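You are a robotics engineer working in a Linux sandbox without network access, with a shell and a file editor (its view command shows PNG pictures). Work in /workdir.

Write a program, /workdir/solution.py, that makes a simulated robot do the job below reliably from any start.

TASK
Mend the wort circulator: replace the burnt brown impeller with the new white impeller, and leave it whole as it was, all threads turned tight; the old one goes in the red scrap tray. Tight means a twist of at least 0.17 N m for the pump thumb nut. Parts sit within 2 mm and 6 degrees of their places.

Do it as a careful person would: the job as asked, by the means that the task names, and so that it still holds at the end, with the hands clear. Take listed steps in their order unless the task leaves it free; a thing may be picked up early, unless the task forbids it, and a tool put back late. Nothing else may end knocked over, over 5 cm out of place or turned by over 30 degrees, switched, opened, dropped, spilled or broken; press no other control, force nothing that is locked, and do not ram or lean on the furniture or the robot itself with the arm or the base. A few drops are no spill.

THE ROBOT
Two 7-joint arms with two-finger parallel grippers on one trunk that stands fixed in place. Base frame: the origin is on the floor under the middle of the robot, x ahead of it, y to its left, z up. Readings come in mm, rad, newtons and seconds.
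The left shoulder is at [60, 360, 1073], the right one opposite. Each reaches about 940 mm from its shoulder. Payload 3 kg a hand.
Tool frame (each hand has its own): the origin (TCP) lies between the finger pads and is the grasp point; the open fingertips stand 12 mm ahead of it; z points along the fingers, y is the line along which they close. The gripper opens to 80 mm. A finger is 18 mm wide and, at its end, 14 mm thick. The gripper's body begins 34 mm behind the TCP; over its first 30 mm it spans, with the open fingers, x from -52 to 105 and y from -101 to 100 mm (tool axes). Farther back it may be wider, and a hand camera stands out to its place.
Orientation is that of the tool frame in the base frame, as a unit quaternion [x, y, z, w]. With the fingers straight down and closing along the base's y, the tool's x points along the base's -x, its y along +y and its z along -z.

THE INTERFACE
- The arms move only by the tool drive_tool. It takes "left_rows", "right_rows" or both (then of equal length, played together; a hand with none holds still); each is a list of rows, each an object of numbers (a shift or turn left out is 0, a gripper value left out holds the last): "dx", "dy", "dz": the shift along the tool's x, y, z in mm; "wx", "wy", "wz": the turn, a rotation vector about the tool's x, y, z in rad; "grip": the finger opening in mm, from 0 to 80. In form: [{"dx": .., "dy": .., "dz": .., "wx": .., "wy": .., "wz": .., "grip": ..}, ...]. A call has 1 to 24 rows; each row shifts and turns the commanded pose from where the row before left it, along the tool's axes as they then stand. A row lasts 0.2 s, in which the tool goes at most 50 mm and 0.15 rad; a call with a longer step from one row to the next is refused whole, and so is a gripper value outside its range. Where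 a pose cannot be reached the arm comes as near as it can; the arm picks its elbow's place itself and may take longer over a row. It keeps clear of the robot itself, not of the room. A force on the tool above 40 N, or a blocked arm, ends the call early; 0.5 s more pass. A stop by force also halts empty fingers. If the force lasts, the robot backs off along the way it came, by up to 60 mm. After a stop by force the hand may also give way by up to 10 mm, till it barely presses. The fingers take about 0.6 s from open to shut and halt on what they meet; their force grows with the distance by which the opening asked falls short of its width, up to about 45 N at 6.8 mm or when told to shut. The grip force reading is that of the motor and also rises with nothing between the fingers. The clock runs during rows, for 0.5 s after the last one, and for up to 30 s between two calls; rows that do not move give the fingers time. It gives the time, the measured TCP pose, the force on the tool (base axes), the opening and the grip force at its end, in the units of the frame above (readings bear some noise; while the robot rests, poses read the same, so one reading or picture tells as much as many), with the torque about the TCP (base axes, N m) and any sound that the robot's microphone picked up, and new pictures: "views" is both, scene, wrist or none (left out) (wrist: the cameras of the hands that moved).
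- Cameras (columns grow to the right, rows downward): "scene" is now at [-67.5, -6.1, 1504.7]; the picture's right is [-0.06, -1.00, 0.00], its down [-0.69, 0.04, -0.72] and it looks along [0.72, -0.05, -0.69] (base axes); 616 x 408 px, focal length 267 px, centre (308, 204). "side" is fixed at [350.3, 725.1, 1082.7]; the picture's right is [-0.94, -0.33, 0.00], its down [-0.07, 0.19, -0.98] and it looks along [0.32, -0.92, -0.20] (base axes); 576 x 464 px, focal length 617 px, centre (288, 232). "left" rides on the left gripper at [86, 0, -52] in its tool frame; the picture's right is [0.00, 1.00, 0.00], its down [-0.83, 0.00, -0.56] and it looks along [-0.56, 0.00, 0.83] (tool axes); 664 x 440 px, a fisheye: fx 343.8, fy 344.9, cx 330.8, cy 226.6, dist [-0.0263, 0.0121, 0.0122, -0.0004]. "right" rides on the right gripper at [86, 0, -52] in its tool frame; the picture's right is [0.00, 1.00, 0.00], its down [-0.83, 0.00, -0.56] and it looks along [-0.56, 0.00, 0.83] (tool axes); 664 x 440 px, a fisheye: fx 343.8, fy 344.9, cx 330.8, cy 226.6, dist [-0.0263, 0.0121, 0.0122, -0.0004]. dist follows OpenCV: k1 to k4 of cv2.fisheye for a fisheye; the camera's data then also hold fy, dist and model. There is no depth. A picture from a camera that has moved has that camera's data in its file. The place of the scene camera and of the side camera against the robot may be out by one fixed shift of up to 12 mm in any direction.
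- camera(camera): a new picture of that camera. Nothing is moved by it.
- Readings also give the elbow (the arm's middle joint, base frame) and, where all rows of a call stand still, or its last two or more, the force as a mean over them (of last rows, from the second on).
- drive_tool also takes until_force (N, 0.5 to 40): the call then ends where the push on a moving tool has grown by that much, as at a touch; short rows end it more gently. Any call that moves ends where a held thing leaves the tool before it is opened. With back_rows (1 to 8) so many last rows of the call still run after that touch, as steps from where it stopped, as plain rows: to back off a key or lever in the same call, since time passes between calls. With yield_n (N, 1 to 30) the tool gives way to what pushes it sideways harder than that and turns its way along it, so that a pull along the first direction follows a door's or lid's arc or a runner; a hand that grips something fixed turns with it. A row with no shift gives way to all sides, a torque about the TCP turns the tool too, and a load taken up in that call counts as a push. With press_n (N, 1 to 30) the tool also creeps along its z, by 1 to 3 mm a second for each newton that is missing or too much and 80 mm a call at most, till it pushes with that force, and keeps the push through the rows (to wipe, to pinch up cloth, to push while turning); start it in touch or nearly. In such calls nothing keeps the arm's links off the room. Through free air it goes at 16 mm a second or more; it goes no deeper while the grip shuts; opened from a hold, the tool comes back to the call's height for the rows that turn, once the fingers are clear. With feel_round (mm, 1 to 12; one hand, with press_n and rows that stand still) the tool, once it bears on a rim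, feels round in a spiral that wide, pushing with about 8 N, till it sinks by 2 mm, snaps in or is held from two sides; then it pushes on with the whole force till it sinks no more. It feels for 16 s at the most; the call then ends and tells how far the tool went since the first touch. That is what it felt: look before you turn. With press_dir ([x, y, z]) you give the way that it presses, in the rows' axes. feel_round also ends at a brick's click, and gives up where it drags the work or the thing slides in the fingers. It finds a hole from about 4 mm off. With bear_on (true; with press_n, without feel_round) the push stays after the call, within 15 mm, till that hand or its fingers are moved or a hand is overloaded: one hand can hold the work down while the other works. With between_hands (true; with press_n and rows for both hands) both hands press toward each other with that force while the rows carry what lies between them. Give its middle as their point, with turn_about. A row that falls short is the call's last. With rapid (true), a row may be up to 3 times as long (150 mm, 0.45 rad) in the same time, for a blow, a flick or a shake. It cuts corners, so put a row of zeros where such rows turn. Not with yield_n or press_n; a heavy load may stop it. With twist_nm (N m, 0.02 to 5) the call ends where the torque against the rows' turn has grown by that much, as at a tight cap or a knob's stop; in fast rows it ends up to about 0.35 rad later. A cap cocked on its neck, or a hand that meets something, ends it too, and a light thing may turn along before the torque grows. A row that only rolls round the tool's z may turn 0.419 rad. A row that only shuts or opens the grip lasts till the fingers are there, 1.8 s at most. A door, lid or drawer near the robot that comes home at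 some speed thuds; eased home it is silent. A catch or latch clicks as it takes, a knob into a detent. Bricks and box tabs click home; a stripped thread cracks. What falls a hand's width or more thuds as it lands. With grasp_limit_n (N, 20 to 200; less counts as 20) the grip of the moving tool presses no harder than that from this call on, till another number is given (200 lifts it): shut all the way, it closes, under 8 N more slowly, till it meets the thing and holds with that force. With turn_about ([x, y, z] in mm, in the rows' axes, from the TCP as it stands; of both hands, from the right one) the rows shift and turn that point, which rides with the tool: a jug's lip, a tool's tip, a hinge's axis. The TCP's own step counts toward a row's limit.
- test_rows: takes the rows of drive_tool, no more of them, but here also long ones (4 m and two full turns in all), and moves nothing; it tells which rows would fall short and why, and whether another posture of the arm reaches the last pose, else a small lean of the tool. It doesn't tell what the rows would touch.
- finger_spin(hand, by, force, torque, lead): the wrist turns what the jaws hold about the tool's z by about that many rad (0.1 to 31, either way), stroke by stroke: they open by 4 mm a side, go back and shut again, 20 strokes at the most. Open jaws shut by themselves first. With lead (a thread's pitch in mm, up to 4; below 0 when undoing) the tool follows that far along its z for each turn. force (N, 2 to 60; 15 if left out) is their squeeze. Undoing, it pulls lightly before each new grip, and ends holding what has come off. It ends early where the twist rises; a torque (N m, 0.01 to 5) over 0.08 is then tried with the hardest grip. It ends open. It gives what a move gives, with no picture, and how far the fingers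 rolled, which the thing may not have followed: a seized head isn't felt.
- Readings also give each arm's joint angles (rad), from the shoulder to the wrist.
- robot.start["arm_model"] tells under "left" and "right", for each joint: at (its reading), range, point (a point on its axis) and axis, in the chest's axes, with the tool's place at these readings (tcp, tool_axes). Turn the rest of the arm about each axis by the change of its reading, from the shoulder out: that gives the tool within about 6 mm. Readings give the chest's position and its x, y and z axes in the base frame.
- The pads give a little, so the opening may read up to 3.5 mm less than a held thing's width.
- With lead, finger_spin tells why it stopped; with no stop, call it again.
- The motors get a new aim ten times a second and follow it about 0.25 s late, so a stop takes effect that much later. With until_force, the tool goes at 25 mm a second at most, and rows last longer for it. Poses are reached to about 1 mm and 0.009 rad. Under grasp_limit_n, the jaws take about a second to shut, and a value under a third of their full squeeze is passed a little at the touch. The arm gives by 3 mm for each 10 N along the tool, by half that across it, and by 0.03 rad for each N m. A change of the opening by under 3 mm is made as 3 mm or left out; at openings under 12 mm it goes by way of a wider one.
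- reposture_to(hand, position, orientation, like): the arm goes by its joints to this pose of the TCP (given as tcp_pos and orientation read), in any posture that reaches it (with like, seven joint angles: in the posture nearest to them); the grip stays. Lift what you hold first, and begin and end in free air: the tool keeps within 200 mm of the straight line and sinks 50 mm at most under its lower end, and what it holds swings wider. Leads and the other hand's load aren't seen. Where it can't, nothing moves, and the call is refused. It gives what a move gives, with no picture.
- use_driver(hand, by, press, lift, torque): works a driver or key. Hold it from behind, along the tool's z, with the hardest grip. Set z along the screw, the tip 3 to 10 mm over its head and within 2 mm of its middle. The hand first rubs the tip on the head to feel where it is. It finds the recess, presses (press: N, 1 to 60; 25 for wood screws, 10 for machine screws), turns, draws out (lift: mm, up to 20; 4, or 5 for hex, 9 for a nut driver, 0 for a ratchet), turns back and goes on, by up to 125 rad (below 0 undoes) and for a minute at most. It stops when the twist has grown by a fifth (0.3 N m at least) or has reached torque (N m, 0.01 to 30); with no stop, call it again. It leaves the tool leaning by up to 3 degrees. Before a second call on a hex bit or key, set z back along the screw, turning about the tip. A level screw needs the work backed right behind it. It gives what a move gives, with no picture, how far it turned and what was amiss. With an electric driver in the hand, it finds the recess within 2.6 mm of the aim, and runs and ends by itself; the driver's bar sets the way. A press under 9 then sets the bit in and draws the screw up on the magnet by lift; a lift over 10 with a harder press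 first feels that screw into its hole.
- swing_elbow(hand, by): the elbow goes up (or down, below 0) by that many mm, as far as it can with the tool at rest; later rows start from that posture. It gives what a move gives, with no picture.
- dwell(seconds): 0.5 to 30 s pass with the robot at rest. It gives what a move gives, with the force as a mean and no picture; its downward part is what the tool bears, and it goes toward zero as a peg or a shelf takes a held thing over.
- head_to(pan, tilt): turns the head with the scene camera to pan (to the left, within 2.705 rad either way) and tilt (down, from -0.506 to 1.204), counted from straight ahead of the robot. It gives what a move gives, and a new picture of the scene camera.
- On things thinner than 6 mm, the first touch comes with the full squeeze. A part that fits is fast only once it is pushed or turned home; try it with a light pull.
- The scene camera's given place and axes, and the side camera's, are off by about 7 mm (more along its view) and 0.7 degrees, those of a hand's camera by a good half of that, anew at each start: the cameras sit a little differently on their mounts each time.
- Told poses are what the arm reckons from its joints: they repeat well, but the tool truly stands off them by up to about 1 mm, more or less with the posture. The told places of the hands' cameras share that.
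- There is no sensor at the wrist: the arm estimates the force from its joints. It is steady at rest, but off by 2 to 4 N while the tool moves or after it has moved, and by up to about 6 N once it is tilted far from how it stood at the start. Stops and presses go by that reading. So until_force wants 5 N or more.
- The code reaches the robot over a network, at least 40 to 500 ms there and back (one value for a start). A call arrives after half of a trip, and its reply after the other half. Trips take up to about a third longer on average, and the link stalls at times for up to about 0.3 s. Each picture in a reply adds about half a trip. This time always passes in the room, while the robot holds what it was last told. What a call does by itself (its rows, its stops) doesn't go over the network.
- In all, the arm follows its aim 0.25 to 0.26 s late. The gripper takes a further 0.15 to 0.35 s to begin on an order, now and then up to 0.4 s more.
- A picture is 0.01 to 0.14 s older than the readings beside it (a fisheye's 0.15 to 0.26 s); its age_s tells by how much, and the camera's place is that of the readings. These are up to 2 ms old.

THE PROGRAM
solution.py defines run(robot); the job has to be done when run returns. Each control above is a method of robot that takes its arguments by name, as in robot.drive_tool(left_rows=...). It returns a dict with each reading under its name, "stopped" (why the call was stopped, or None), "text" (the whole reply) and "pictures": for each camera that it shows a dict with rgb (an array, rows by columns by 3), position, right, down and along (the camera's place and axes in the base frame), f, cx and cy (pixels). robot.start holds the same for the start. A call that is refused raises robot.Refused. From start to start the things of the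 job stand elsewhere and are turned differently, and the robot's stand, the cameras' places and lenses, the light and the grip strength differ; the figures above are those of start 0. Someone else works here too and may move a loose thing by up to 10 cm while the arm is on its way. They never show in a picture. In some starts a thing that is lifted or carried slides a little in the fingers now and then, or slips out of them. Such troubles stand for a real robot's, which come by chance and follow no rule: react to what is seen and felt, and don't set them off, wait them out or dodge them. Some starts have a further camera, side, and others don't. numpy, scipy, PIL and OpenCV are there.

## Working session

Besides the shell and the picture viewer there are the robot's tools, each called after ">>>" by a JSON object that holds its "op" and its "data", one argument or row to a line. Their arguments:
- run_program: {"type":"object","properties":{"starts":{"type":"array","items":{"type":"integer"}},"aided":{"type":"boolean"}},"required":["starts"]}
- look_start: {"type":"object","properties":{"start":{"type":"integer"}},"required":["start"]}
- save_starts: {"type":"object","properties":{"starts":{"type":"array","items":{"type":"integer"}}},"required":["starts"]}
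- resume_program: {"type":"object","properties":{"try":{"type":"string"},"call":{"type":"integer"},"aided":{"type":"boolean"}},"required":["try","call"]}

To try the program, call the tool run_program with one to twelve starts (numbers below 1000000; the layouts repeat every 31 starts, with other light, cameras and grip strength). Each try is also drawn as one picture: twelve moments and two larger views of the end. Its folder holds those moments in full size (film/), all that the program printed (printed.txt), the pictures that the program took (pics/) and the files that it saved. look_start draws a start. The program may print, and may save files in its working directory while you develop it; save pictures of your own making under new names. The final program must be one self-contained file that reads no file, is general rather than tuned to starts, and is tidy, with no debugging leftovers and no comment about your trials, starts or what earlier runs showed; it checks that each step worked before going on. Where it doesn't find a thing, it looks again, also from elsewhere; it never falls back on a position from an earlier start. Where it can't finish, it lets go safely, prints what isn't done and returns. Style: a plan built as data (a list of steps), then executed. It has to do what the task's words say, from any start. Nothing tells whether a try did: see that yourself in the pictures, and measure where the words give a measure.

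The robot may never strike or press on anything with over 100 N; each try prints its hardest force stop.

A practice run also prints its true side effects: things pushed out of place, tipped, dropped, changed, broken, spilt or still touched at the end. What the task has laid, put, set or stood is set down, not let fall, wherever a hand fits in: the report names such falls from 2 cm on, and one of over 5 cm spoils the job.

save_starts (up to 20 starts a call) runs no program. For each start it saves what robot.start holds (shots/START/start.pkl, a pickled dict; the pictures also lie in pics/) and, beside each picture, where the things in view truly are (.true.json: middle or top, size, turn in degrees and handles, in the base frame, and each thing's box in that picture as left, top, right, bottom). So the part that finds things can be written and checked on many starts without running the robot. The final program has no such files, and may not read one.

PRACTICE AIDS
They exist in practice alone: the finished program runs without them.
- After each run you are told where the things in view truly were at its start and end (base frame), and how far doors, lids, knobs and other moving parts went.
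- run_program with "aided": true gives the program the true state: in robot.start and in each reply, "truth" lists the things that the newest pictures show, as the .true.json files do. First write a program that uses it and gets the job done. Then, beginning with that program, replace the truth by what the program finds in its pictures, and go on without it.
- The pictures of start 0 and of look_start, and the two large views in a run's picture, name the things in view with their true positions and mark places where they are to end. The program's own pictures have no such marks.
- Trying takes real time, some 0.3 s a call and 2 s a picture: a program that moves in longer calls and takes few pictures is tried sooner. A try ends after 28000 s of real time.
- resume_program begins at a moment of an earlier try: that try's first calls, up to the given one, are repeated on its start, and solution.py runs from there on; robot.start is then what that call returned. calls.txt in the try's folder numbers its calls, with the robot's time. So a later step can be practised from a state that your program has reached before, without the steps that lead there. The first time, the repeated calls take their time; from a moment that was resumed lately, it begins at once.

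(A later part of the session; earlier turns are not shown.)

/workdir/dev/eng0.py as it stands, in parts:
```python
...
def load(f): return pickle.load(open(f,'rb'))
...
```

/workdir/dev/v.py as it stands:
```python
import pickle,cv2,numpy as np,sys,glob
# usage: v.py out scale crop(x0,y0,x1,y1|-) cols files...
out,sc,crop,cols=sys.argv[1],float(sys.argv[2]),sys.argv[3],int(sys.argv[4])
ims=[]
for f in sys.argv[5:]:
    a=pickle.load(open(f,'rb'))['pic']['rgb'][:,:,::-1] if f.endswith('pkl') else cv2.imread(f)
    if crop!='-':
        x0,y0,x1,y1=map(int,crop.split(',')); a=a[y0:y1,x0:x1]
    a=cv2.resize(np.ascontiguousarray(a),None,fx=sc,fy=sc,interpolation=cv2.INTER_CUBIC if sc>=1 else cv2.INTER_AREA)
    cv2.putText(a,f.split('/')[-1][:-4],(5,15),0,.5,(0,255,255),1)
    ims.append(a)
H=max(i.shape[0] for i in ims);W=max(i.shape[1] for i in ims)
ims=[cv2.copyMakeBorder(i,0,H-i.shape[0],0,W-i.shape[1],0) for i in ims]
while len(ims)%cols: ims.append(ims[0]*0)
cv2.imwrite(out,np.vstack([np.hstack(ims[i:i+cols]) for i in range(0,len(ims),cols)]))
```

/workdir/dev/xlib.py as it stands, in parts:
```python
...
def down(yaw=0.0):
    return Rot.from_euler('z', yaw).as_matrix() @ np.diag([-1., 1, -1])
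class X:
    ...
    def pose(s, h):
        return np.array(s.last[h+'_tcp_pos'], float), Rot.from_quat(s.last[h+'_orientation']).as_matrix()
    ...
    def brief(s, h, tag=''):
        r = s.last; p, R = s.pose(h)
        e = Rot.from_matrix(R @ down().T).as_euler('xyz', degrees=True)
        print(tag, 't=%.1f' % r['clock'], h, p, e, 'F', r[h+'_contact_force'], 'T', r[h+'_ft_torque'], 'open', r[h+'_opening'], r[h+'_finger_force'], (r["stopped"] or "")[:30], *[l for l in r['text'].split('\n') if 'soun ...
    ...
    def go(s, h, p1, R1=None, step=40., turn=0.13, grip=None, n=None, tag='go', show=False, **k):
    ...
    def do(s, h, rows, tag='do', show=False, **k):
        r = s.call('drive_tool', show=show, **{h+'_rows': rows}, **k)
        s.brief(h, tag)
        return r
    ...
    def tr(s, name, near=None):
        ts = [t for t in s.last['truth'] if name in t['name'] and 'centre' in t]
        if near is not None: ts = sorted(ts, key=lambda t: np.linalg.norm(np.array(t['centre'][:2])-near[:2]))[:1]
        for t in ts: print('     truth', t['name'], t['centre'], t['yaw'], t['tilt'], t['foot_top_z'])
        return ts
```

```bash
cd /workdir && grep -v "^$" runs/014_start0/log.txt | sed 's/ right / /; s/open //' | cut -c1-420 | awk '!/^(left_|right_|chest|head pan|clock)/' | head -130
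```

```text
start t=500.8 [694.4 -51.5 841.8] [  0.1    0.06 115.83] F [-0.8, 0.2, -0.5] T [0.29, -0.34, 0.22] 22.8 44.5 
     truth pump thumb nut [695.0, -52.0, 831.0] 3.0 0 [823.0, 839.0]
{'stopped': None, 'text': 'right hand would fall short: row 2, 3 (row 2: the arm is stretched; short by 299.0 mm and 0.0 rad; another posture of the arm reaches the last pose)', 'right hand would fall short': 'row 2, 3 (row 2: the arm is stretched; short by 299.0 mm and 0.0 rad; another posture of the arm reaches the last pose)', 'pictures': {}}
{'stopped': None, 'text': 'every row is in reach', 'every row is in reach': '', 'pictures': {}}
{'stopped': None, 'text': 'every row is in reach', 'every row is in reach': '', 'pictures': {}}
go t=502.3 [694.8 -52.5 863.6] [  0.35   0.09 115.73] F [-1.3, -2.1, -2.7] T [0.22, -0.13, -0.02] 22.8 44.6 
redo t=503.7 [695.  -52.8 864.4] [-0.16  0.   90.16] F [-2.0, -1.1, -3.0] T [0.18, -0.51, -0.04] 22.8 44.7 
repeat, no feedback
up t=504.5 [695.  -52.9 867.1] [-0.16  0.   90.16] F [-1.6, -1.6, -2.7] T [0.21, -0.25, -0.08] 22.8 44.8 
dn t=505.3 [694.9 -53.1 863.8] [-0.16  0.   90.16] F [-2.1, -2.3, -2.5] T [0.41, -0.24, 0.18] 22.8 45.0 
up t=506.1 [694.7 -53.  867.2] [-0.16  0.   90.16] F [-3.3, -2.5, -2.2] T [0.36, -0.38, 0.01] 22.8 44.7 
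dn t=506.9 [695.  -53.1 863.7] [-0.16  0.   90.16] F [-1.8, -2.0, -2.9] T [0.09, -0.19, 0.05] 22.8 45.0 
up t=507.8 [694.8 -53.2 866.8] [-0.16  0.   90.16] F [-0.3, -2.7, -3.6] T [0.38, -0.11, -0.07] 22.8 44.7 
dn t=508.6 [694.9 -53.1 864. ] [-0.16  0.   90.16] F [0.0, -0.9, -2.3] T [0.2, -0.09, 0.06] 22.8 45.4 
up t=509.4 [694.8 -53.1 867.1] [-0.16  0.   90.16] F [-0.5, -1.7, -1.4] T [0.37, -0.22, -0.04] 22.8 45.1 
dn t=510.2 [694.8 -53.  864.2] [-0.16  0.   90.16] F [0.6, -0.6, -1.2] T [0.17, 0.06, 0.16] 22.8 45.2 
up t=511.0 [695.  -53.  867.1] [-0.16  0.   90.16] F [-1.1, -1.8, -2.5] T [0.27, -0.32, -0.04] 22.8 45.1 
dn t=511.8 [695.  -52.9 864.2] [-0.16  0.   90.16] F [0.1, -2.6, -2.9] T [0.25, -0.13, 0.07] 22.8 44.8 
up t=512.6 [694.6 -53.  867.2] [-0.16  0.   90.16] F [-1.0, -1.9, -1.4] T [0.14, -0.25, 0.03] 22.8 45.2 
dn t=513.4 [694.7 -53.1 864.3] [-0.16  0.   90.16] F [-0.8, -2.4, -1.4] T [0.16, -0.18, 0.15] 22.8 45.2 
repeat, feedback
fb t=514.2 [695.  -52.1 866.3] [-0.08  0.08 89.6 ] F [-1.2, -2.1, -1.7] T [0.26, -0.32, -0.07] 22.8 44.8 
fb t=515.0 [695. -52. 864.] [ 0.32 -0.   90.16] F [0.4, 0.3, -0.9] T [0.11, -0.15, 0.05] 22.8 46.0 
fb t=515.8 [695.1 -51.4 866.7] [-0.16  0.   90.16] F [0.2, -1.2, -1.8] T [0.21, -0.1, 0.03] 22.8 45.0 
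fb t=516.6 [694.8 -52.1 863.4] [-0.16 -0.   89.6 ] F [-1.3, -1.5, -0.6] T [0.17, -0.21, 0.12] 22.8 44.7 
fb t=517.4 [695.7 -52.2 866.8] [ 0.32 -0.   90.16] F [-1.8, -3.3, -1.1] T [0.37, -0.22, -0.02] 22.8 44.6 
fb t=518.2 [694.4 -51.9 864. ] [-0.16  0.   90.08] F [0.1, -1.5, -1.6] T [0.06, -0.23, 0.03] 22.8 45.3 
fb t=519.0 [695.4 -52.1 867.1] [-0.16  0.   90.08] F [-0.8, -0.9, -2.1] T [0.11, -0.26, -0.05] 22.8 45.5 
fb t=519.8 [694.9 -52.1 863.7] [ 0.16  0.   89.84] F [-1.7, -2.5, 0.0] T [0.26, -0.26, 0.14] 22.8 45.3 
redo t=520.8 [695.2 -51.3 860.1] [ 0.16  0.   89.84] F [-2.8, -2.5, -1.2] T [0.36, -0.34, 0.21] 22.8 44.9 
     truth pump thumb nut [695.0, -52.0, 849.0] -22.0 1 [841.0, 857.0]
touch(0, 0) t=523.5 [694.8 -51.6 842. ] [ 0.16  0.   89.68] F [-0.7, -2.2, -0.1] T [0.33, -0.16, 0.15] 22.5 45.0 stopped in row 10 (right hand)
     truth pump thumb nut [695.0, -52.0, 831.0] -21.0 0 [823.0, 839.0]
redo t=524.7 [694.9 -52.4 864.2] [ 0.16  0.   89.84] F [-0.6, -1.6, -2.9] T [0.16, -0.15, -0.18] 22.5 45.7 
redo t=525.5 [695.6 -52.3 859.9] [-0.41 -0.08 90.32] F [-3.1, -1.4, -3.2] T [0.24, -0.38, 0.05] 22.5 44.8 
     truth pump thumb nut [696.0, -53.0, 849.0] -21.0 1 [841.0, 857.0]
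touch(0.8, 0) t=527.3 [695.7 -52.1 854.6] [-0.32  0.   90.32] F [-0.4, -1.2, -2.4] T [0.15, -0.12, 0.2] 22.5 45.0 stopped in row 6 (right hand):
     truth pump thumb nut [696.0, -53.0, 844.0] -20.0 0 [836.0, 852.0]
feel t=530.9 [694.7 -51.8 841.9] [-0.08 -0.08 90.16] F [-1.4, -2.6, -1.1] T [0.33, -0.29, -0.02] 22.5 44.8 stopped in row 2 (right hand):
stopped in row 2 (right hand): it sank and bears again, or is held from two sides; the commanded pose is now the measured one
     truth pump thumb nut [695.0, -52.0, 831.0] -20.0 0 [823.0, 839.0]
redo t=532.3 [694.4 -51.6 864.3] [-0.08 -0.08 90.16] F [-1.5, -0.7, -2.3] T [0.01, -0.16, -0.06] 22.5 44.9 
redo t=533.1 [695.1 -50.4 859.9] [-0.08 -0.08 90.16] F [-0.4, -2.1, -2.8] T [0.37, -0.12, 0.13] 22.5 45.3 
     truth pump thumb nut [695.0, -51.0, 849.0] -20.0 0 [841.0, 857.0]
touch(0, 1.3) t=534.7 [695.2 -50.7 854.8] [-0.08 -0.08 90.16] F [-0.4, -1.3, -0.6] T [0.22, -0.03, 0.2] 22.5 44.6 stopped in row 5 (right hand):
     truth pump thumb nut [695.0, -51.0, 844.0] -19.0 0 [836.0, 852.0]
feel t=537.9 [694.8 -51.5 842. ] [ 0.    0.   89.92] F [0.2, -1.8, 0.4] T [0.24, -0.21, 0.17] 22.5 45.3 stopped in row 2 (right hand):
r
stopped in row 2 (right hand): it sank and bears again, or is held from two sides; the commanded pose is now the measured one
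     truth pump thumb nut [695.0, -52.0, 831.0] -19.0 0 [823.0, 839.0]
redo t=539.3 [694.7 -51.  863.5] [ 0.08 -0.08 89.92] F [0.8, -0.7, -2.7] T [0.07, -0.12, -0.05] 22.5 45.2 
redo t=540.1 [693.3 -52.1 859.9] [ 0.   -0.16 89.92] F [0.5, -2.3, -3.0] T [0.22, -0.07, 0.13] 22.5 45.0 
     truth pump thumb nut [694.0, -53.0, 849.0] -19.0 0 [841.0, 857.0]
touch(-1.5, 0) t=542.9 [694.6 -51.6 842.3] [ 0.   -0.16 89.92] F [-0.6, -1.2, -0.6] T [0.06, -0.28, 0.1] 22.5 45.4 stopped in row 10 (right hand)
     truth pump thumb nut [695.0, -52.0, 831.0] -19.0 0 [823.0, 839.0]
redo t=544.1 [693.4 -52.1 863.7] [ 0.08 -0.08 89.92] F [-0.1, -2.1, -2.5] T [0.37, -0.09, -0.09] 22.5 45.2 
redo t=544.9 [695.1 -53.6 860.3] [ 0.   -0.16 89.92] F [-1.2, -1.1, -1.7] T [0.05, -0.14, 0.03] 22.5 45.4 
     truth pump thumb nut [695.0, -54.0, 849.0] -19.0 0 [841.0, 857.0]
touch(1.5, -1.5) t=546.7 [695.5 -52.6 855.1] [ 0.08 -0.08 90.  ] F [-3.1, 0.2, -1.4] T [0.26, -0.32, 0.03] 22.5 44.8 stopped in row 6 (right hand):
     truth pump thumb nut [696.0, -53.0, 844.0] -19.0 0 [836.0, 852.0]
feel t=551.4 [694.7 -51.7 842.1] [-0.33  0.32 89.51] F [-0.9, -1.3, -0.8] T [0.3, -0.29, 0.12] 22.5 44.9 stopped in row 2 (right hand):
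r
stopped in row 2 (right hand): it sank and bears again, or is held from two sides; the commanded pose is now the measured one
     truth pump thumb nut [695.0, -52.0, 831.0] -18.0 0 [823.0, 839.0]
redo t=552.7 [694.2 -51.3 864. ] [-0.16  0.32 89.59] F [-0.6, -2.3, -2.4] T [0.32, -0.24, -0.1] 22.5 44.8 
redo t=553.5 [695.2 -54.8 860. ] [ 0.24 -0.24 90.08] F [-1.4, -0.4, -2.4] T [0.12, -0.17, 0.14] 22.5 44.9 
     truth pump thumb nut [695.0, -55.0, 849.0] -18.0 1 [841.0, 857.0]
touch(0, -3) t=555.1 [695.5 -55.  856.2] [ 0.32 -0.16 90.08] F [-0.7, -2.4, -0.4] T [0.42, -0.26, 0.08] 22.5 45.1 stopped in row 5 (right hand):
     truth pump thumb nut [696.0, -56.0, 845.0] -18.0 1 [837.0, 853.0]
feel t=559.7 [694.6 -51.9 842.5] [ 0.08  0.08 90.  ] F [-1.7, -2.7, 1.0] T [0.46, -0.23, 0.21] 22.5 44.9 stopped in row 2 (right hand):
stopped in row 2 (right hand): it sank and bears again, or is held from two sides; the commanded pose is now the measured one
     truth pump thumb nut [695.0, -52.0, 831.0] -17.0 0 [823.0, 839.0]
redo t=561.1 [694.8 -52.3 863.3] [ 0.16  0.   90.  ] F [-0.3, -0.5, -3.2] T [0.05, -0.18, -0.15] 22.5 44.8 
go t=562.0 [695.2 -52.3 901.9] [ 0.08  0.08 90.  ] F [-1.9, -1.6, -0.6] T [0.32, -0.29, 0.0] 22.5 44.7 
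off t=565.2 [ 600.6 -151.2  900.1] [0.12 0.34 0.34] F [-0.6, -2.0, -1.3] T [0.34, -0.04, 0.02] 22.5 45.1 
redo t=566.2 [ 599.8 -149.8  900.7] [ 0.23 -0.34 -0.23] F [-2.2, -1.9, -0.5] T [0.38, -0.32, -0.01] 22.5 44.6 
go t=567.4 [ 600.3 -129.5  789.8] [ 0.23 -0.46 -0.23] F [-0.3, -1.7, -1.6] T [0.13, -0.2, 0.05] 22.5 45.0 
go t=570.2 [ 601.  -129.5  764.3] [ 0.23 -0.23 -0.23] F [-0.9, -1.9, 0.4] T [0.25, -0.33, 0.22] 22.5 44.7 stopped in row 11 (right hand)
     truth pump thumb nut [601.0, -130.0, 753.0] -108.0 0 [745.0, 761.0]
do t=571.4 [ 601.  -129.5  764.3] [ 0.23 -0.23 -0.23] F [-1.0, -1.9, 0.7] T [0.26, -0.33, 0.22] 40.5 0.1 
go t=572.8 [ 599.5 -129.7  899.6] [ 0.23 -0.23 -0.34] F [-1.0, -2.9, -1.6] T [0.37, -0.14, 0.03] 40.5 0.0 
pitch -20 camera down
off t=576.0 [ 598.9 -259.   900.3] [ -0.41 -20.11  89.99] F [-2.1, -2.0, -1.8] T [0.32, -0.2, -0.05] 40.5 0.0 
redo t=576.8 [ 600.6 -260.   900.5] [  0.3  -19.63  89.7 ] F [-2.0, -1.8, -3.0] T [0.29, -0.27, 0.01] 40.5 0.0 
go t=577.8 [ 599.9 -260.5  835.1] [  0.35 -19.71  89.86] F [0.4, -1.8, -1.9] T [0.2, 0.03, 0.14] 40.5 0.1 
LEAN t=582.9 [ 599.4 -261.5  760.2] [  0.2  -19.54  89.8 ] F [-1.2, -1.7, -0.8] T [0.12, -0.27, 0.3] 40.5 0.1 stopped in row 22 (right hand)
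go t=584.4 [ 600.4 -260.5  899.9] [  0.3  -19.47  89.7 ] F [0.4, -3.1, -3.5] T [0.52, -0.08, 0.09] 40.5 0.0 
pitch -30 camera down
go t=585.4 [ 600.7 -260.   900.5] [ -0.1  -30.    90.36] F [-0.2, -2.4, -3.2] T [0.47, 0.02, 0.12] 40.5 0.1 
go t=586.4 [ 600.  -259.5  834.9] [ -0.1  -30.15  90.36] F [0.1, -2.2, -3.3] T [0.32, 0.11, 0.2] 40.5 0.1 
LEAN t=591.5 [ 599.7 -261.   760.5] [ -0.01 -30.08  90.34] F [-1.3, -2.6, -3.1] T [0.33, -0.08, 0.17] 40.5 0.1 stopped in row 22 (right hand)
go t=593.0 [ 600.3 -259.8  900.4] [ -0.1  -29.84  90.36] F [-2.1, -2.3, -3.7] T [0.41, -0.32, -0.01] 40.5 0.0 
pitch -45 camera down
go t=594.3 [ 600.7 -260.3  900.5] [ -0.21 -45.08  90.09] F [-0.9, -0.5, -4.9] T [0.4, 0.08, 0.12] 40.5 0.2 
go t=595.3 [ 600.5 -259.6  835.4] [ -0.36 -45.33  90.24] F [-0.2, -2.2, -4.1] T [0.55, 0.04, 0.19] 40.5 0.0 
LEAN t=599.2 [ 601.  -259.8  778.6] [ -0.21 -45.08  90.09] F [-1.0, -1.0, -5.2] T [0.47, -0.13, 0.16] 40.5 0.1 stopped in row 17 (right hand)
go t=600.8 [ 599.6 -260.1  900.1] [  0.24 -44.97  89.64] F [-1.7, -2.4, -6.6] T [0.64, -0.05, 0.13] 40.5 0.1 
pitch 45 camera up
go t=604.0 [ 600.3 -400.4  900.8] [ 0.06 44.82 89.94] F [-1.0, -0.3, 0.5] T [0.12, -0.35, 0.09] 40.5 0.0 
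go t=605.0 [ 599.4 -399.9  836. ] [-0.02 45.15 90.17] F [-1.2, -0.9, 0.8] T [0.18, -0.56, 0.14] 40.5 0.1 
LEAN t=610.1 [ 599.7 -399.6  760.3] [ 0.13 45.05 90.32] F [-1.3, -2.2, 1.7] T [0.3, -0.4, 0.18] 40.5 0.0 stopped in row 22 (right hand)
go t=611.6 [ 600.2 -400.5  899.9] [ 0.18 45.08 90.42] F [-1.2, -2.9, 1.3] T [0.3, -0.43, 0.08] 40.5 0.0 
pitch 60 camera up
go t=612.8 [ 599.9 -400.6  899.8] [-0.24 60.05 89.58] F [-3.3, -1.8, 1.5] T [0.31, -0.51, 0.32] 40.5 0.1 
go t=613.8 [ 600.1 -400.6  834.7] [-0.25 60.27 89.58] F [1.0, -1.6, 1.1] T [0.21, -0.24, 0.0] 40.5 0.1 
LEAN t=618.4 [ 599.9 -400.9  767.8] [-0.08 59.91 89.86] F [-0.1, -1.5, 1.2] T [0.22, -0.28, 0.14] 40.5 0.0 stopped in row 20 (right hand)
go t=620.0 [ 599.3 -400.5  900. ] [-0.08 60.05 89.86] F [-0.1, -1.1, 0.6] T [0.13, -0.3, 0.01] 40.5 0.0 
pitch 75 camera up
go t=621.2 [ 600.  -399.6  900.2] [ 1.08 75.11 91.13] F [-1.1, -0.9, 2.3] T [0.1, -0.6, 0.24] 40.5 0.0 
go t=622.2 [ 599.7 -399.9  834.9] [ 1.08 75.11 91.13] F [-1.0, -2.2, 2.4] T [0.22, -0.57, 0.07] 40.5 0.0 
LEAN t=626.0 [ 600.  -400.7  783.6] [ 1.25 74.94 91.37] F [0.2, 0.6, 3.1] T [0.24, -0.63, -0.04] 40.5 0.0 stopped in row 16 (right hand)
go t=627.4 [ 599.2 -400.1  899.2] [ 1.62 75.   91.45] F [0.9, -2.4, 0.6] T [0.11, -0.54, -0.09] 40.5 0.1 
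```

```bash
cd /workdir
cat > dev/e12.py <<'E'
def run(robot):
    import sys
    real=sys.stdout; sys.stdout=open('log.txt','w')
    x = X(robot); h='right'
    p0,R0 = x.pose(h); x.brief(h,'start'); x.tr('nut',p0)
    c=np.array([695,-52.,833])
    x.do(h,[{'grip':32}])
    for k in range(12):
        x.cmd[h]=x.pose(h); x.go(h,c,down(np.pi/2+.45),turn=.3,tag='redo')
        if k<7: r=x.do(h,[{'grip':0}]+[{'wz':.1}]*9,'TURN',twist_nm=(.25,.25,.25,.25,.35,.35,.35)[k])
        else: r=x.do(h,[{'grip':0}]+[{'wz':.03}]*8,'TURNfree')
        if r['stopped']: print(r['stopped'][:200])
        a=x.do(h,[{}]*3,'held')[h+'_ft_torque'][2]
        x.do(h,[{'grip':32}],'open')
        b=x.do(h,[{}]*3,'free')[h+'_ft_torque'][2]
        print('TORQUE',round(a-b,2)); x.tr('nut',p0)
    sys.stdout=real
E
cat dev/xlib.py dev/e12.py > solution.py
```

```text
(no output)
```

>>> {"op": "resume_program", "data": {
  "try": "011_start0",
  "call": 296,
  "aided": true
}}

```text
start 0: the program ran to its end; ended at 778 s after 61 calls; force stops 0; side effects: none; picture: runs/015_start0/film.png
truly, at the start (base frame, mm): white impeller middle [676.0, -152.0, 773.0], turned 129.0 degrees; steel pump head middle [681.0, 0.0, 837.0], turned -90.0 degrees; pump thumb nut middle [695.0, 52.0, 825.0], turned -90.0 degrees; pump thumb nut middle [695.0, -52.0, 825.0], turned -90.0 degrees; red scrap tray top [658.0, 152.0, 749.0], turned -3.0 degrees; red scrap tray middle [658.0, 152.0, 760.0], turned -3.0 degrees
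truly, at the end (base frame, mm): steel pump head middle [681.0, 0.0, 837.0], turned -90.0 degrees; pump thumb nut middle [591.0, 20.0, 753.0], turned 14.0 degrees; pump thumb nut middle [695.0, -52.0, 825.0], turned -10.0 degrees; burnt brown impeller middle [650.0, 143.0, 777.0], turned -90.0 degrees; red scrap tray top [658.0, 152.0, 749.0], turned -3.0 degrees; red scrap tray middle [658.0, 152.0, 760.0], turned -3.0 degrees; leaflet middle [893.0, -235.0, 878.0], turned -93.0 degrees; washer carton middle [905.0, 215.0, 756.0], turned -82.0 degrees; cleaning powder tub middle [980.0, 145.0, 782.0], turned -90.0 degrees; clamp carton middle [890.0, 300.0, 760.0], turned -96.0 degrees; seal pot middle [990.0, 230.0, 767.0], turned -90.0 degrees
```

```bash
cd /workdir && grep -v "^redo\|^open" runs/015_start0/log.txt | sed 's/ right / /; s/open //; s/F \[[^]]*\]//' | cut -c1-200
```

```text
start t=692.4 [694.7 -52.7 833.1] [  0.06  -0.1  116.4 ]  T [0.18, -0.17, -0.01] 31.8 0.1 
     truth pump thumb nut [695.0, -52.0, 825.0] 73.0 0 [817.0, 833.0]
do t=693.2 [694.7 -52.5 833. ] [ -0.13  -0.22 116.24]  T [0.07, -0.1, 0.14] 31.8 0.1 
TURN t=697.8 [694.7 -51.8 832.7] [-0.19  0.12 64.11]  T [0.22, -0.29, 0.03] 22.8 44.8 
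held t=699.0 [694.7 -51.8 832.7] [-0.35  0.09 64.17]  T [0.16, -0.36, 0.05] 22.8 45.2 
free t=701.2 [694.7 -51.8 832.7] [-0.35  0.09 64.17]  T [0.2, -0.31, 0.06] 32.8 0.1 
TORQUE -0.01
     truth pump thumb nut [695.0, -52.0, 825.0] 21.0 0 [817.0, 833.0]
TURN t=706.4 [695.  -51.3 834. ] [ 0.13  0.19 67.83]  T [0.48, -0.24, -0.12] 22.5 44.6 stopped in row 10 (right hand)
stopped in row 10 (right hand): the torque grew by the amount asked; the commanded pose is now the measured one
held t=707.6 [695.  -51.3 834. ] [ 0.13  0.19 68.24]  T [0.55, 0.04, 0.07] 22.5 44.9 
free t=710.0 [695.  -51.3 834. ] [ 0.13  0.19 68.24]  T [0.48, -0.19, 0.06] 32.5 0.1 
TORQUE 0.01
     truth pump thumb nut [695.0, -52.0, 825.0] -6.0 0 [817.0, 833.0]
TURN t=714.0 [694.8 -52.  832.8] [-0.01 -0.16 95.59]  T [0.41, -0.26, -0.14] 22.8 44.6 stopped in row 6 (right hand):
stopped in row 6 (right hand): the torque grew by the amount asked; the commanded pose is now the measured one
held t=715.2 [694.8 -52.  832.8] [-0.01 -0.16 95.91]  T [0.43, 0.01, 0.05] 22.5 44.7 
free t=717.6 [694.8 -52.  832.8] [-0.01 -0.16 95.91]  T [0.36, -0.15, 0.0] 32.5 0.0 
TORQUE 0.05
     truth pump thumb nut [695.0, -52.0, 825.0] -9.0 0 [817.0, 833.0]
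TURN t=720.1 [694.8 -52.2 832.9] [ -0.1   -0.06 115.07]  T [0.29, -0.25, -0.11] 23.0 44.9 stopped in row 3 (right hand):
stopped in row 3 (right hand): the torque grew by the amount asked; the commanded pose is now the measured one
held t=721.3 [694.9 -52.2 832.9] [  0.06  -0.1  115.32]  T [0.31, -0.36, 0.05] 23.0 45.3 
free t=723.7 [694.9 -52.2 832.9] [  0.06  -0.1  115.32]  T [0.27, -0.22, -0.02] 32.0 0.1 
TORQUE 0.07
     truth pump thumb nut [695.0, -52.0, 825.0] -9.0 0 [817.0, 833.0]
TURN t=726.0 [694.8 -52.2 832.8] [ -0.03  -0.16 111.86]  T [0.21, -0.13, -0.12] 23.0 44.8 stopped in row 4 (right hand):
stopped in row 4 (right hand): the torque grew by the amount asked; the commanded pose is now the measured one
held t=727.2 [694.9 -52.2 832.8] [ -0.03  -0.16 112.18]  T [0.31, -0.3, 0.05] 23.0 45.0 
free t=729.6 [694.8 -52.2 832.8] [ -0.03  -0.16 112.18]  T [0.17, 0.01, 0.0] 32.0 0.1 
TORQUE 0.05
     truth pump thumb nut [695.0, -52.0, 825.0] -9.0 0 [817.0, 833.0]
TURN t=731.8 [694.8 -52.1 832.9] [ -0.03  -0.16 112.68]  T [0.31, -0.07, -0.16] 23.0 45.0 stopped in row 3 (right hand):
stopped in row 3 (right hand): the torque grew by the amount asked; the commanded pose is now the measured one
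held t=733.0 [694.8 -52.1 832.9] [ -0.13  -0.22 113.  ]  T [0.26, 0.05, -0.08] 23.0 44.5 
free t=735.7 [694.8 -52.1 832.9] [ -0.03  -0.16 113.  ]  T [0.35, -0.18, -0.06] 32.0 0.1 
TORQUE -0.02
     truth pump thumb nut [695.0, -52.0, 825.0] -9.0 0 [817.0, 833.0]
TURN t=738.9 [694.8 -51.8 832.7] [ 0.    0.   95.11]  T [0.27, -0.19, -0.03] 22.8 45.0 stopped in row 6 (right hand):
stopped in row 6 (right hand): the torque grew by the amount asked; the commanded pose is now the measured one
held t=740.1 [694.8 -51.9 832.7] [ 0.    0.   95.43]  T [0.31, 0.06, 0.19] 22.5 44.6 
free t=742.3 [694.8 -51.9 832.7] [ 0.    0.   95.43]  T [0.33, -0.11, 0.16] 32.5 0.0 
TORQUE 0.03
     truth pump thumb nut [695.0, -52.0, 825.0] -10.0 0 [817.0, 833.0]
TURNfree t=745.9 [694.8 -51.9 832.7] [  0.     0.   102.34]  T [0.35, -0.54, 0.07] 23.0 44.9 
held t=747.1 [694.7 -51.8 832.7] [ -0.16   0.02 102.02]  T [0.1, -0.04, -0.12] 22.8 44.8 
free t=749.8 [694.7 -51.8 832.7] [ -0.16   0.02 102.02]  T [0.24, -0.37, 0.01] 31.8 0.0 
TORQUE -0.13
     truth pump thumb nut [695.0, -52.0, 825.0] -10.0 0 [817.0, 833.0]
TURNfree t=753.2 [694.9 -52.3 832.7] [  0.     0.   102.34]  T [0.31, -0.17, 0.26] 23.0 45.2 
held t=754.4 [694.9 -52.3 832.7] [  0.     0.   102.18]  T [0.44, -0.51, 0.15] 22.8 45.2 
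free t=756.6 [695.3 -52.2 833.2] [  0.     0.   102.09]  T [0.24, -0.11, 0.15] 31.8 0.0 
TORQUE 0.0
     truth pump thumb nut [695.0, -52.0, 825.0] -10.0 0 [817.0, 833.0]
TURNfree t=760.2 [694.8 -52.  833. ] [  0.     0.   102.34]  T [-0.07, -0.12, 0.09] 23.0 45.4 
held t=761.4 [694.8 -52.  833. ] [  0.     0.   102.18]  T [-0.13, -0.06, 0.03] 23.0 45.0 
free t=763.8 [694.8 -51.9 833. ] [  0.     0.   102.09]  T [-0.06, -0.21, 0.06] 32.0 0.1 
TORQUE -0.03
     truth pump thumb nut [695.0, -52.0, 825.0] -10.0 0 [817.0, 833.0]
TURNfree t=767.4 [694.8 -51.9 832.7] [  0.     0.   102.18]  T [0.46, -0.31, 0.05] 23.0 45.1 
held t=768.6 [694.8 -51.9 832.7] [  0.     0.   101.93]  T [0.3, 0.11, -0.07] 23.0 45.5 
free t=771.0 [694.7 -51.9 832.6] [  0.     0.   101.93]  T [0.39, -0.2, 0.06] 32.0 0.0 
TORQUE -0.13
     truth pump thumb nut [695.0, -52.0, 825.0] -10.0 0 [817.0, 833.0]
TURNfree t=774.4 [694.8 -52.6 833.8] [  0.09   0.07 102.18]  T [0.24, -0.38, 0.16] 22.8 45.0 
held t=775.6 [694.8 -52.6 833.8] [  0.18   0.14 102.02]  T [0.32, -0.54, 0.09] 22.8 45.4 
free t=778.4 [694.7 -52.6 833.8] [  0.02   0.16 101.93]  T [0.29, -0.38, 0.04] 31.8 0.1 
TORQUE 0.05
     truth pump thumb nut [695.0, -52.0, 825.0] -10.0 0 [817.0, 833.0]
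```

```bash
cd /workdir && cat > dev/e13.py <<'E'
def run(robot):
    import sys
    real=sys.stdout; sys.stdout=open('/dev/null','w'); log=open('log.txt','w')
    x = X(robot); h='right'
    c=np.array([695,-52.,833])
    x.do(h,[{'grip':32}])
    def nut(): return [t['yaw'] for t in x.last['truth'] if 'nut' in t['name'] and abs(t['centre'][0]-695)<5][0]
    def stroke(th,grip,w,n):
        x.cmd[h]=x.pose(h); x.go(h,c,down(np.pi/2+.45),turn=.3,tag='redo',grip=32)
        y0=Rot.from_matrix(x.pose(h)[1]@down().T).as_euler('xyz',degrees=True)[2]
        r=x.do(h,[{'grip':grip}]+[{'wz':w}]*n,'TURN',twist_nm=th)
        y1=Rot.from_matrix(x.pose(h)[1]@down().T).as_euler('xyz',degrees=True)[2]
        x.do(h,[{'grip':32}])
        return '%s%d(%d)'%('S' if r['stopped'] else '-',y0-y1,nut())
    for th in (.17,.25):
        print('air',th,[stroke(th,32,.15,6) for k in range(8)],file=log,flush=True)
    for th in (.17,.25,.35,.45,.6,.8):
        print('nut',th,[stroke(th,0,.15,6) for k in range(5)],file=log,flush=True)
    for th in (.35,.45,.6):
        print('nut fast',th,[stroke(th,0,.3,3) for k in range(4)],file=log,flush=True)
    for th in (.25,.35,.45):
        robot.drive_tool(right_rows=[{}],grasp_limit_n=30)
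        print('nut grip30',th,[stroke(th,0,.15,6) for k in range(4)],x.last[h+'_finger_force'],file=log,flush=True)
    sys.stdout=real
E
cat dev/xlib.py dev/e13.py > solution.py
```

```text
(no output)
```

>>> {"op": "resume_program", "data": {
  "try": "011_start0",
  "call": 296,
  "aided": true
}}

```text
start 0: the program ran to its end; ended at 1017 s after 214 calls; force stops 0; side effects: none; picture: runs/016_start0/film.png
truly, at the start (base frame, mm): white impeller middle [676.0, -152.0, 773.0], turned 129.0 degrees; steel pump head middle [681.0, 0.0, 837.0], turned -90.0 degrees; pump thumb nut middle [695.0, 52.0, 825.0], turned -90.0 degrees; pump thumb nut middle [695.0, -52.0, 825.0], turned -90.0 degrees; red scrap tray top [658.0, 152.0, 749.0], turned -3.0 degrees; red scrap tray middle [658.0, 152.0, 760.0], turned -3.0 degrees
truly, at the end (base frame, mm): steel pump head middle [681.0, 0.0, 837.0], turned -90.0 degrees; pump thumb nut middle [591.0, 20.0, 753.0], turned 14.0 degrees; pump thumb nut middle [695.0, -52.0, 825.0], turned -15.0 degrees; burnt brown impeller middle [650.0, 143.0, 777.0], turned -90.0 degrees; red scrap tray top [658.0, 152.0, 749.0], turned -3.0 degrees; red scrap tray middle [658.0, 152.0, 760.0], turned -3.0 degrees; leaflet middle [893.0, -235.0, 878.0], turned -93.0 degrees; washer carton middle [905.0, 215.0, 756.0], turned -82.0 degrees; cleaning powder tub middle [980.0, 145.0, 782.0], turned -90.0 degrees; clamp carton middle [890.0, 300.0, 760.0], turned -96.0 degrees; seal pot middle [990.0, 230.0, 767.0], turned -90.0 degrees
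```

```bash
cd /workdir && cat runs/016_start0/log.txt; python3 - <<'E'
import json,glob,numpy as np
for st in range(31):
    T={}
    for f in glob.glob('shots/%d/pics/*.true.json'%st):
        j=json.load(open(f)); j=j if isinstance(j,list) else j.get('things',j)
        for t in j:
            c=t.get('centre') or t.get('middle')
            if c: T.setdefault(t['name'],[]).append(c)
    n=np.unique(np.array(T['pump thumb nut']),axis=0); p=n.mean(0) if len(n)==2 else np.array(T['steel pump head'][0])
    d=lambda c:'%4d %4d R%3d L%3d'%(c[0],c[1],np.hypot(c[0]-60,c[1]+360),np.hypot(c[0]-60,c[1]-360))
    print(st,'pump',d(p),'| tray',d(T['red scrap tray'][0]),'| white',d(T['white impeller'][0]) if 'white impeller' in T else None)
E
```

```text
air 0.17 ['S18(73)', '-51(73)', 'S21(73)', '-51(73)', '-52(73)', '-51(73)', '-52(73)', '-51(73)']
air 0.25 ['-52(73)', '-51(73)', '-52(73)', 'S14(73)', '-51(73)', '-52(73)', '-51(73)', '-52(73)']
nut 0.17 ['-51(22)', 'S1(20)', 'S21(-4)', 'S0(-1)', 'S3(5)']
nut 0.25 ['S5(5)', 'S7(3)', 'S15(-5)', 'S1(-5)', 'S16(-5)']
nut 0.35 ['S17(-6)', 'S18(-8)', 'S22(-9)', 'S3(-9)', 'S21(-9)']
nut 0.45 ['S21(-9)', 'S21(-10)', 'S24(-10)', 'S4(-10)', '-51(-10)']
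nut 0.6 ['-51(-11)', '-51(-11)', '-51(-11)', '-51(-12)', '-51(-12)']
nut 0.8 ['-51(-12)', '-51(-13)', '-51(-13)', '-52(-13)', '-51(-13)']
nut fast 0.35 ['S2(-13)', 'S4(-13)', 'S2(-13)', 'S1(-13)']
nut fast 0.45 ['S29(-13)', '-51(-13)', 'S27(-13)', 'S27(-14)']
nut fast 0.6 ['-51(-14)', '-51(-14)', '-52(-14)', '-51(-14)']
nut grip30 0.25 ['S1(-14)', 'S1(-14)', 'S1(-14)', 'S1(-14)'] 0.0
nut grip30 0.35 ['-51(-15)', '-51(-15)', 'S6(-15)', '-51(-15)'] 0.0
nut grip30 0.45 ['-51(-15)', '-52(-15)', '-51(-15)', '-51(-15)'] 0.2
0 pump  695    0 R729 L729 | tray  658  152 R787 L633 | white  676 -152 R650 L800
1 pump  695 -100 R686 L784 | tray  722   80 R794 L718 | white  668 -240 R619 L854
2 pump  695  -50 R706 L755 | tray  637  127 R755 L622 | white  658 -180 R624 L805
3 pump  745    0 R773 L773 | tray  807  148 R903 L776 | white  686 -221 R641 L854Traceback (most recent call last):
  File "<stdin>", line 11, in <module>
KeyError: 'red scrap tray'
```

```bash
cd /workdir
python3 - <<'E'
import json,glob,numpy as np
for st in range(31):
    T={}
    for f in glob.glob('shots/%d/pics/*.true.json'%st):
        j=json.load(open(f)); j=j if isinstance(j,list) else j.get('things',j)
        for t in j:
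            c=t.get('centre') or t.get('middle')
            if c: T.setdefault(t['name'],[]).append(c)
    n=np.unique(np.array(T.get('pump thumb nut',[[0,0,0]])),axis=0); p=n.mean(0) if len(n)==2 else np.array(T.get('steel pump head',[[0,0,0]])[0])
    d=lambda c:'%4d %4d R%3d L%3d'%(c[0],c[1],np.hypot(c[0]-60,c[1]+360),np.hypot(c[0]-60,c[1]-360))
    print(st,'pump',d(p),'| tray',d(T['red scrap tray'][0]) if 'red scrap tray' in T else None,'| white',d(T['white impeller'][0]) if 'white impeller' in T else None)
E
python3 dev/v.py dev/a.png 0.6 - 4 shots/{4,5,6,10,12,17}/pics/000_{right,left}.png
```

```text
0 pump  695    0 R729 L729 | tray  658  152 R787 L633 | white  676 -152 R650 L800
1 pump  695 -100 R686 L784 | tray  722   80 R794 L718 | white  668 -240 R619 L854
2 pump  695  -50 R706 L755 | tray  637  127 R755 L622 | white  658 -180 R624 L805
3 pump  745    0 R773 L773 | tray  807  148 R903 L776 | white  686 -221 R641 L854
4 pump  695    0 R729 L729 | tray None | white  710 -309 R651 L932
5 pump  527 -456 R476 L940 | tray None | white  543 -557 R521 L1036
6 pump  695  -50 R706 L755 | tray  772  153 R877 L741 | white  667 -198 R628 L824
7 pump  695    0 R729 L729 | tray  696  214 R856 L652 | white  592   12 R649 L635
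8 pump  745    0 R773 L773 | tray  744  245 R913 L693 | white  764 -324 R704 L981
9 pump  695    0 R729 L729 | tray  726  163 R846 L694 | white  579  -50 R604 L661
10 pump  745 -100 R732 L825 | tray  814  107 R886 L795 | white  656 -315 R597 L900
11 pump  695 -100 R686 L784 | tray  627   91 R724 L627 | white  622 -232 R576 L816
12 pump  745    0 R773 L773 | tray  657  260 R860 L605 | white  704 -321 R645 L937
13 pump  745    0 R773 L773 | tray None | white  768 -247 R716 L932
14 pump  695 -100 R686 L784 | tray  632   68 R714 L642 | white  719 -413 R661 L1015
15 pump  527 -456 R476 L940 | tray None | white  352 -530 R337 L936
16 pump  562 -421 R505 L928 | tray None | white  344 -514 R323 L918
17 pump  745    0 R773 L773 | tray  702  191 R846 L663 | white  689 -185 R652 L832
18 pump  745    0 R773 L773 | tray  722  221 R880 L676 | white  771 -153 R740 L876
19 pump  695    0 R729 L729 | tray  717  271 R910 L663 | white  694  140 R807 L671
20 pump  695 -100 R686 L784 | tray  633  163 R775 L605 | white  713 -295 R656 L924
21 pump  695    0 R729 L729 | tray  725  221 R883 L679 | white  717 -118 R700 L812
22 pump  695 -100 R686 L784 | tray  765  137 R862 L739 | white  704 -277 R649 L905
23 pump  695    0 R729 L729 | tray  733  270 R921 L678 | white  666 -133 R647 L781
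24 pump  695 -100 R686 L784 | tray  676   61 R746 L684 | white  565 -328 R506 L853
25 pump  745    0 R773 L773 | tray  699  143 R813 L674 | white  694 -177 R659 L830
26 pump  695    0 R729 L729 | tray  743  251 R916 L691 | white  741  118 R832 L722
27 pump  562 -420 R505 L928 | tray  685 -232 R637 L860 | white  456 -348 R396 L811
28 pump  745  -50 R751 L798 | tray  746  163 R862 L713 | white  756 -185 R717 L883
29 pump  795 -100 R779 L867 | tray  849  153 R941 L815 | white  817 -274 R761 L987
30 pump  745  -50 R751 L798 | tray  745  123 R838 L724 | white  640 -291 R584 L871
```

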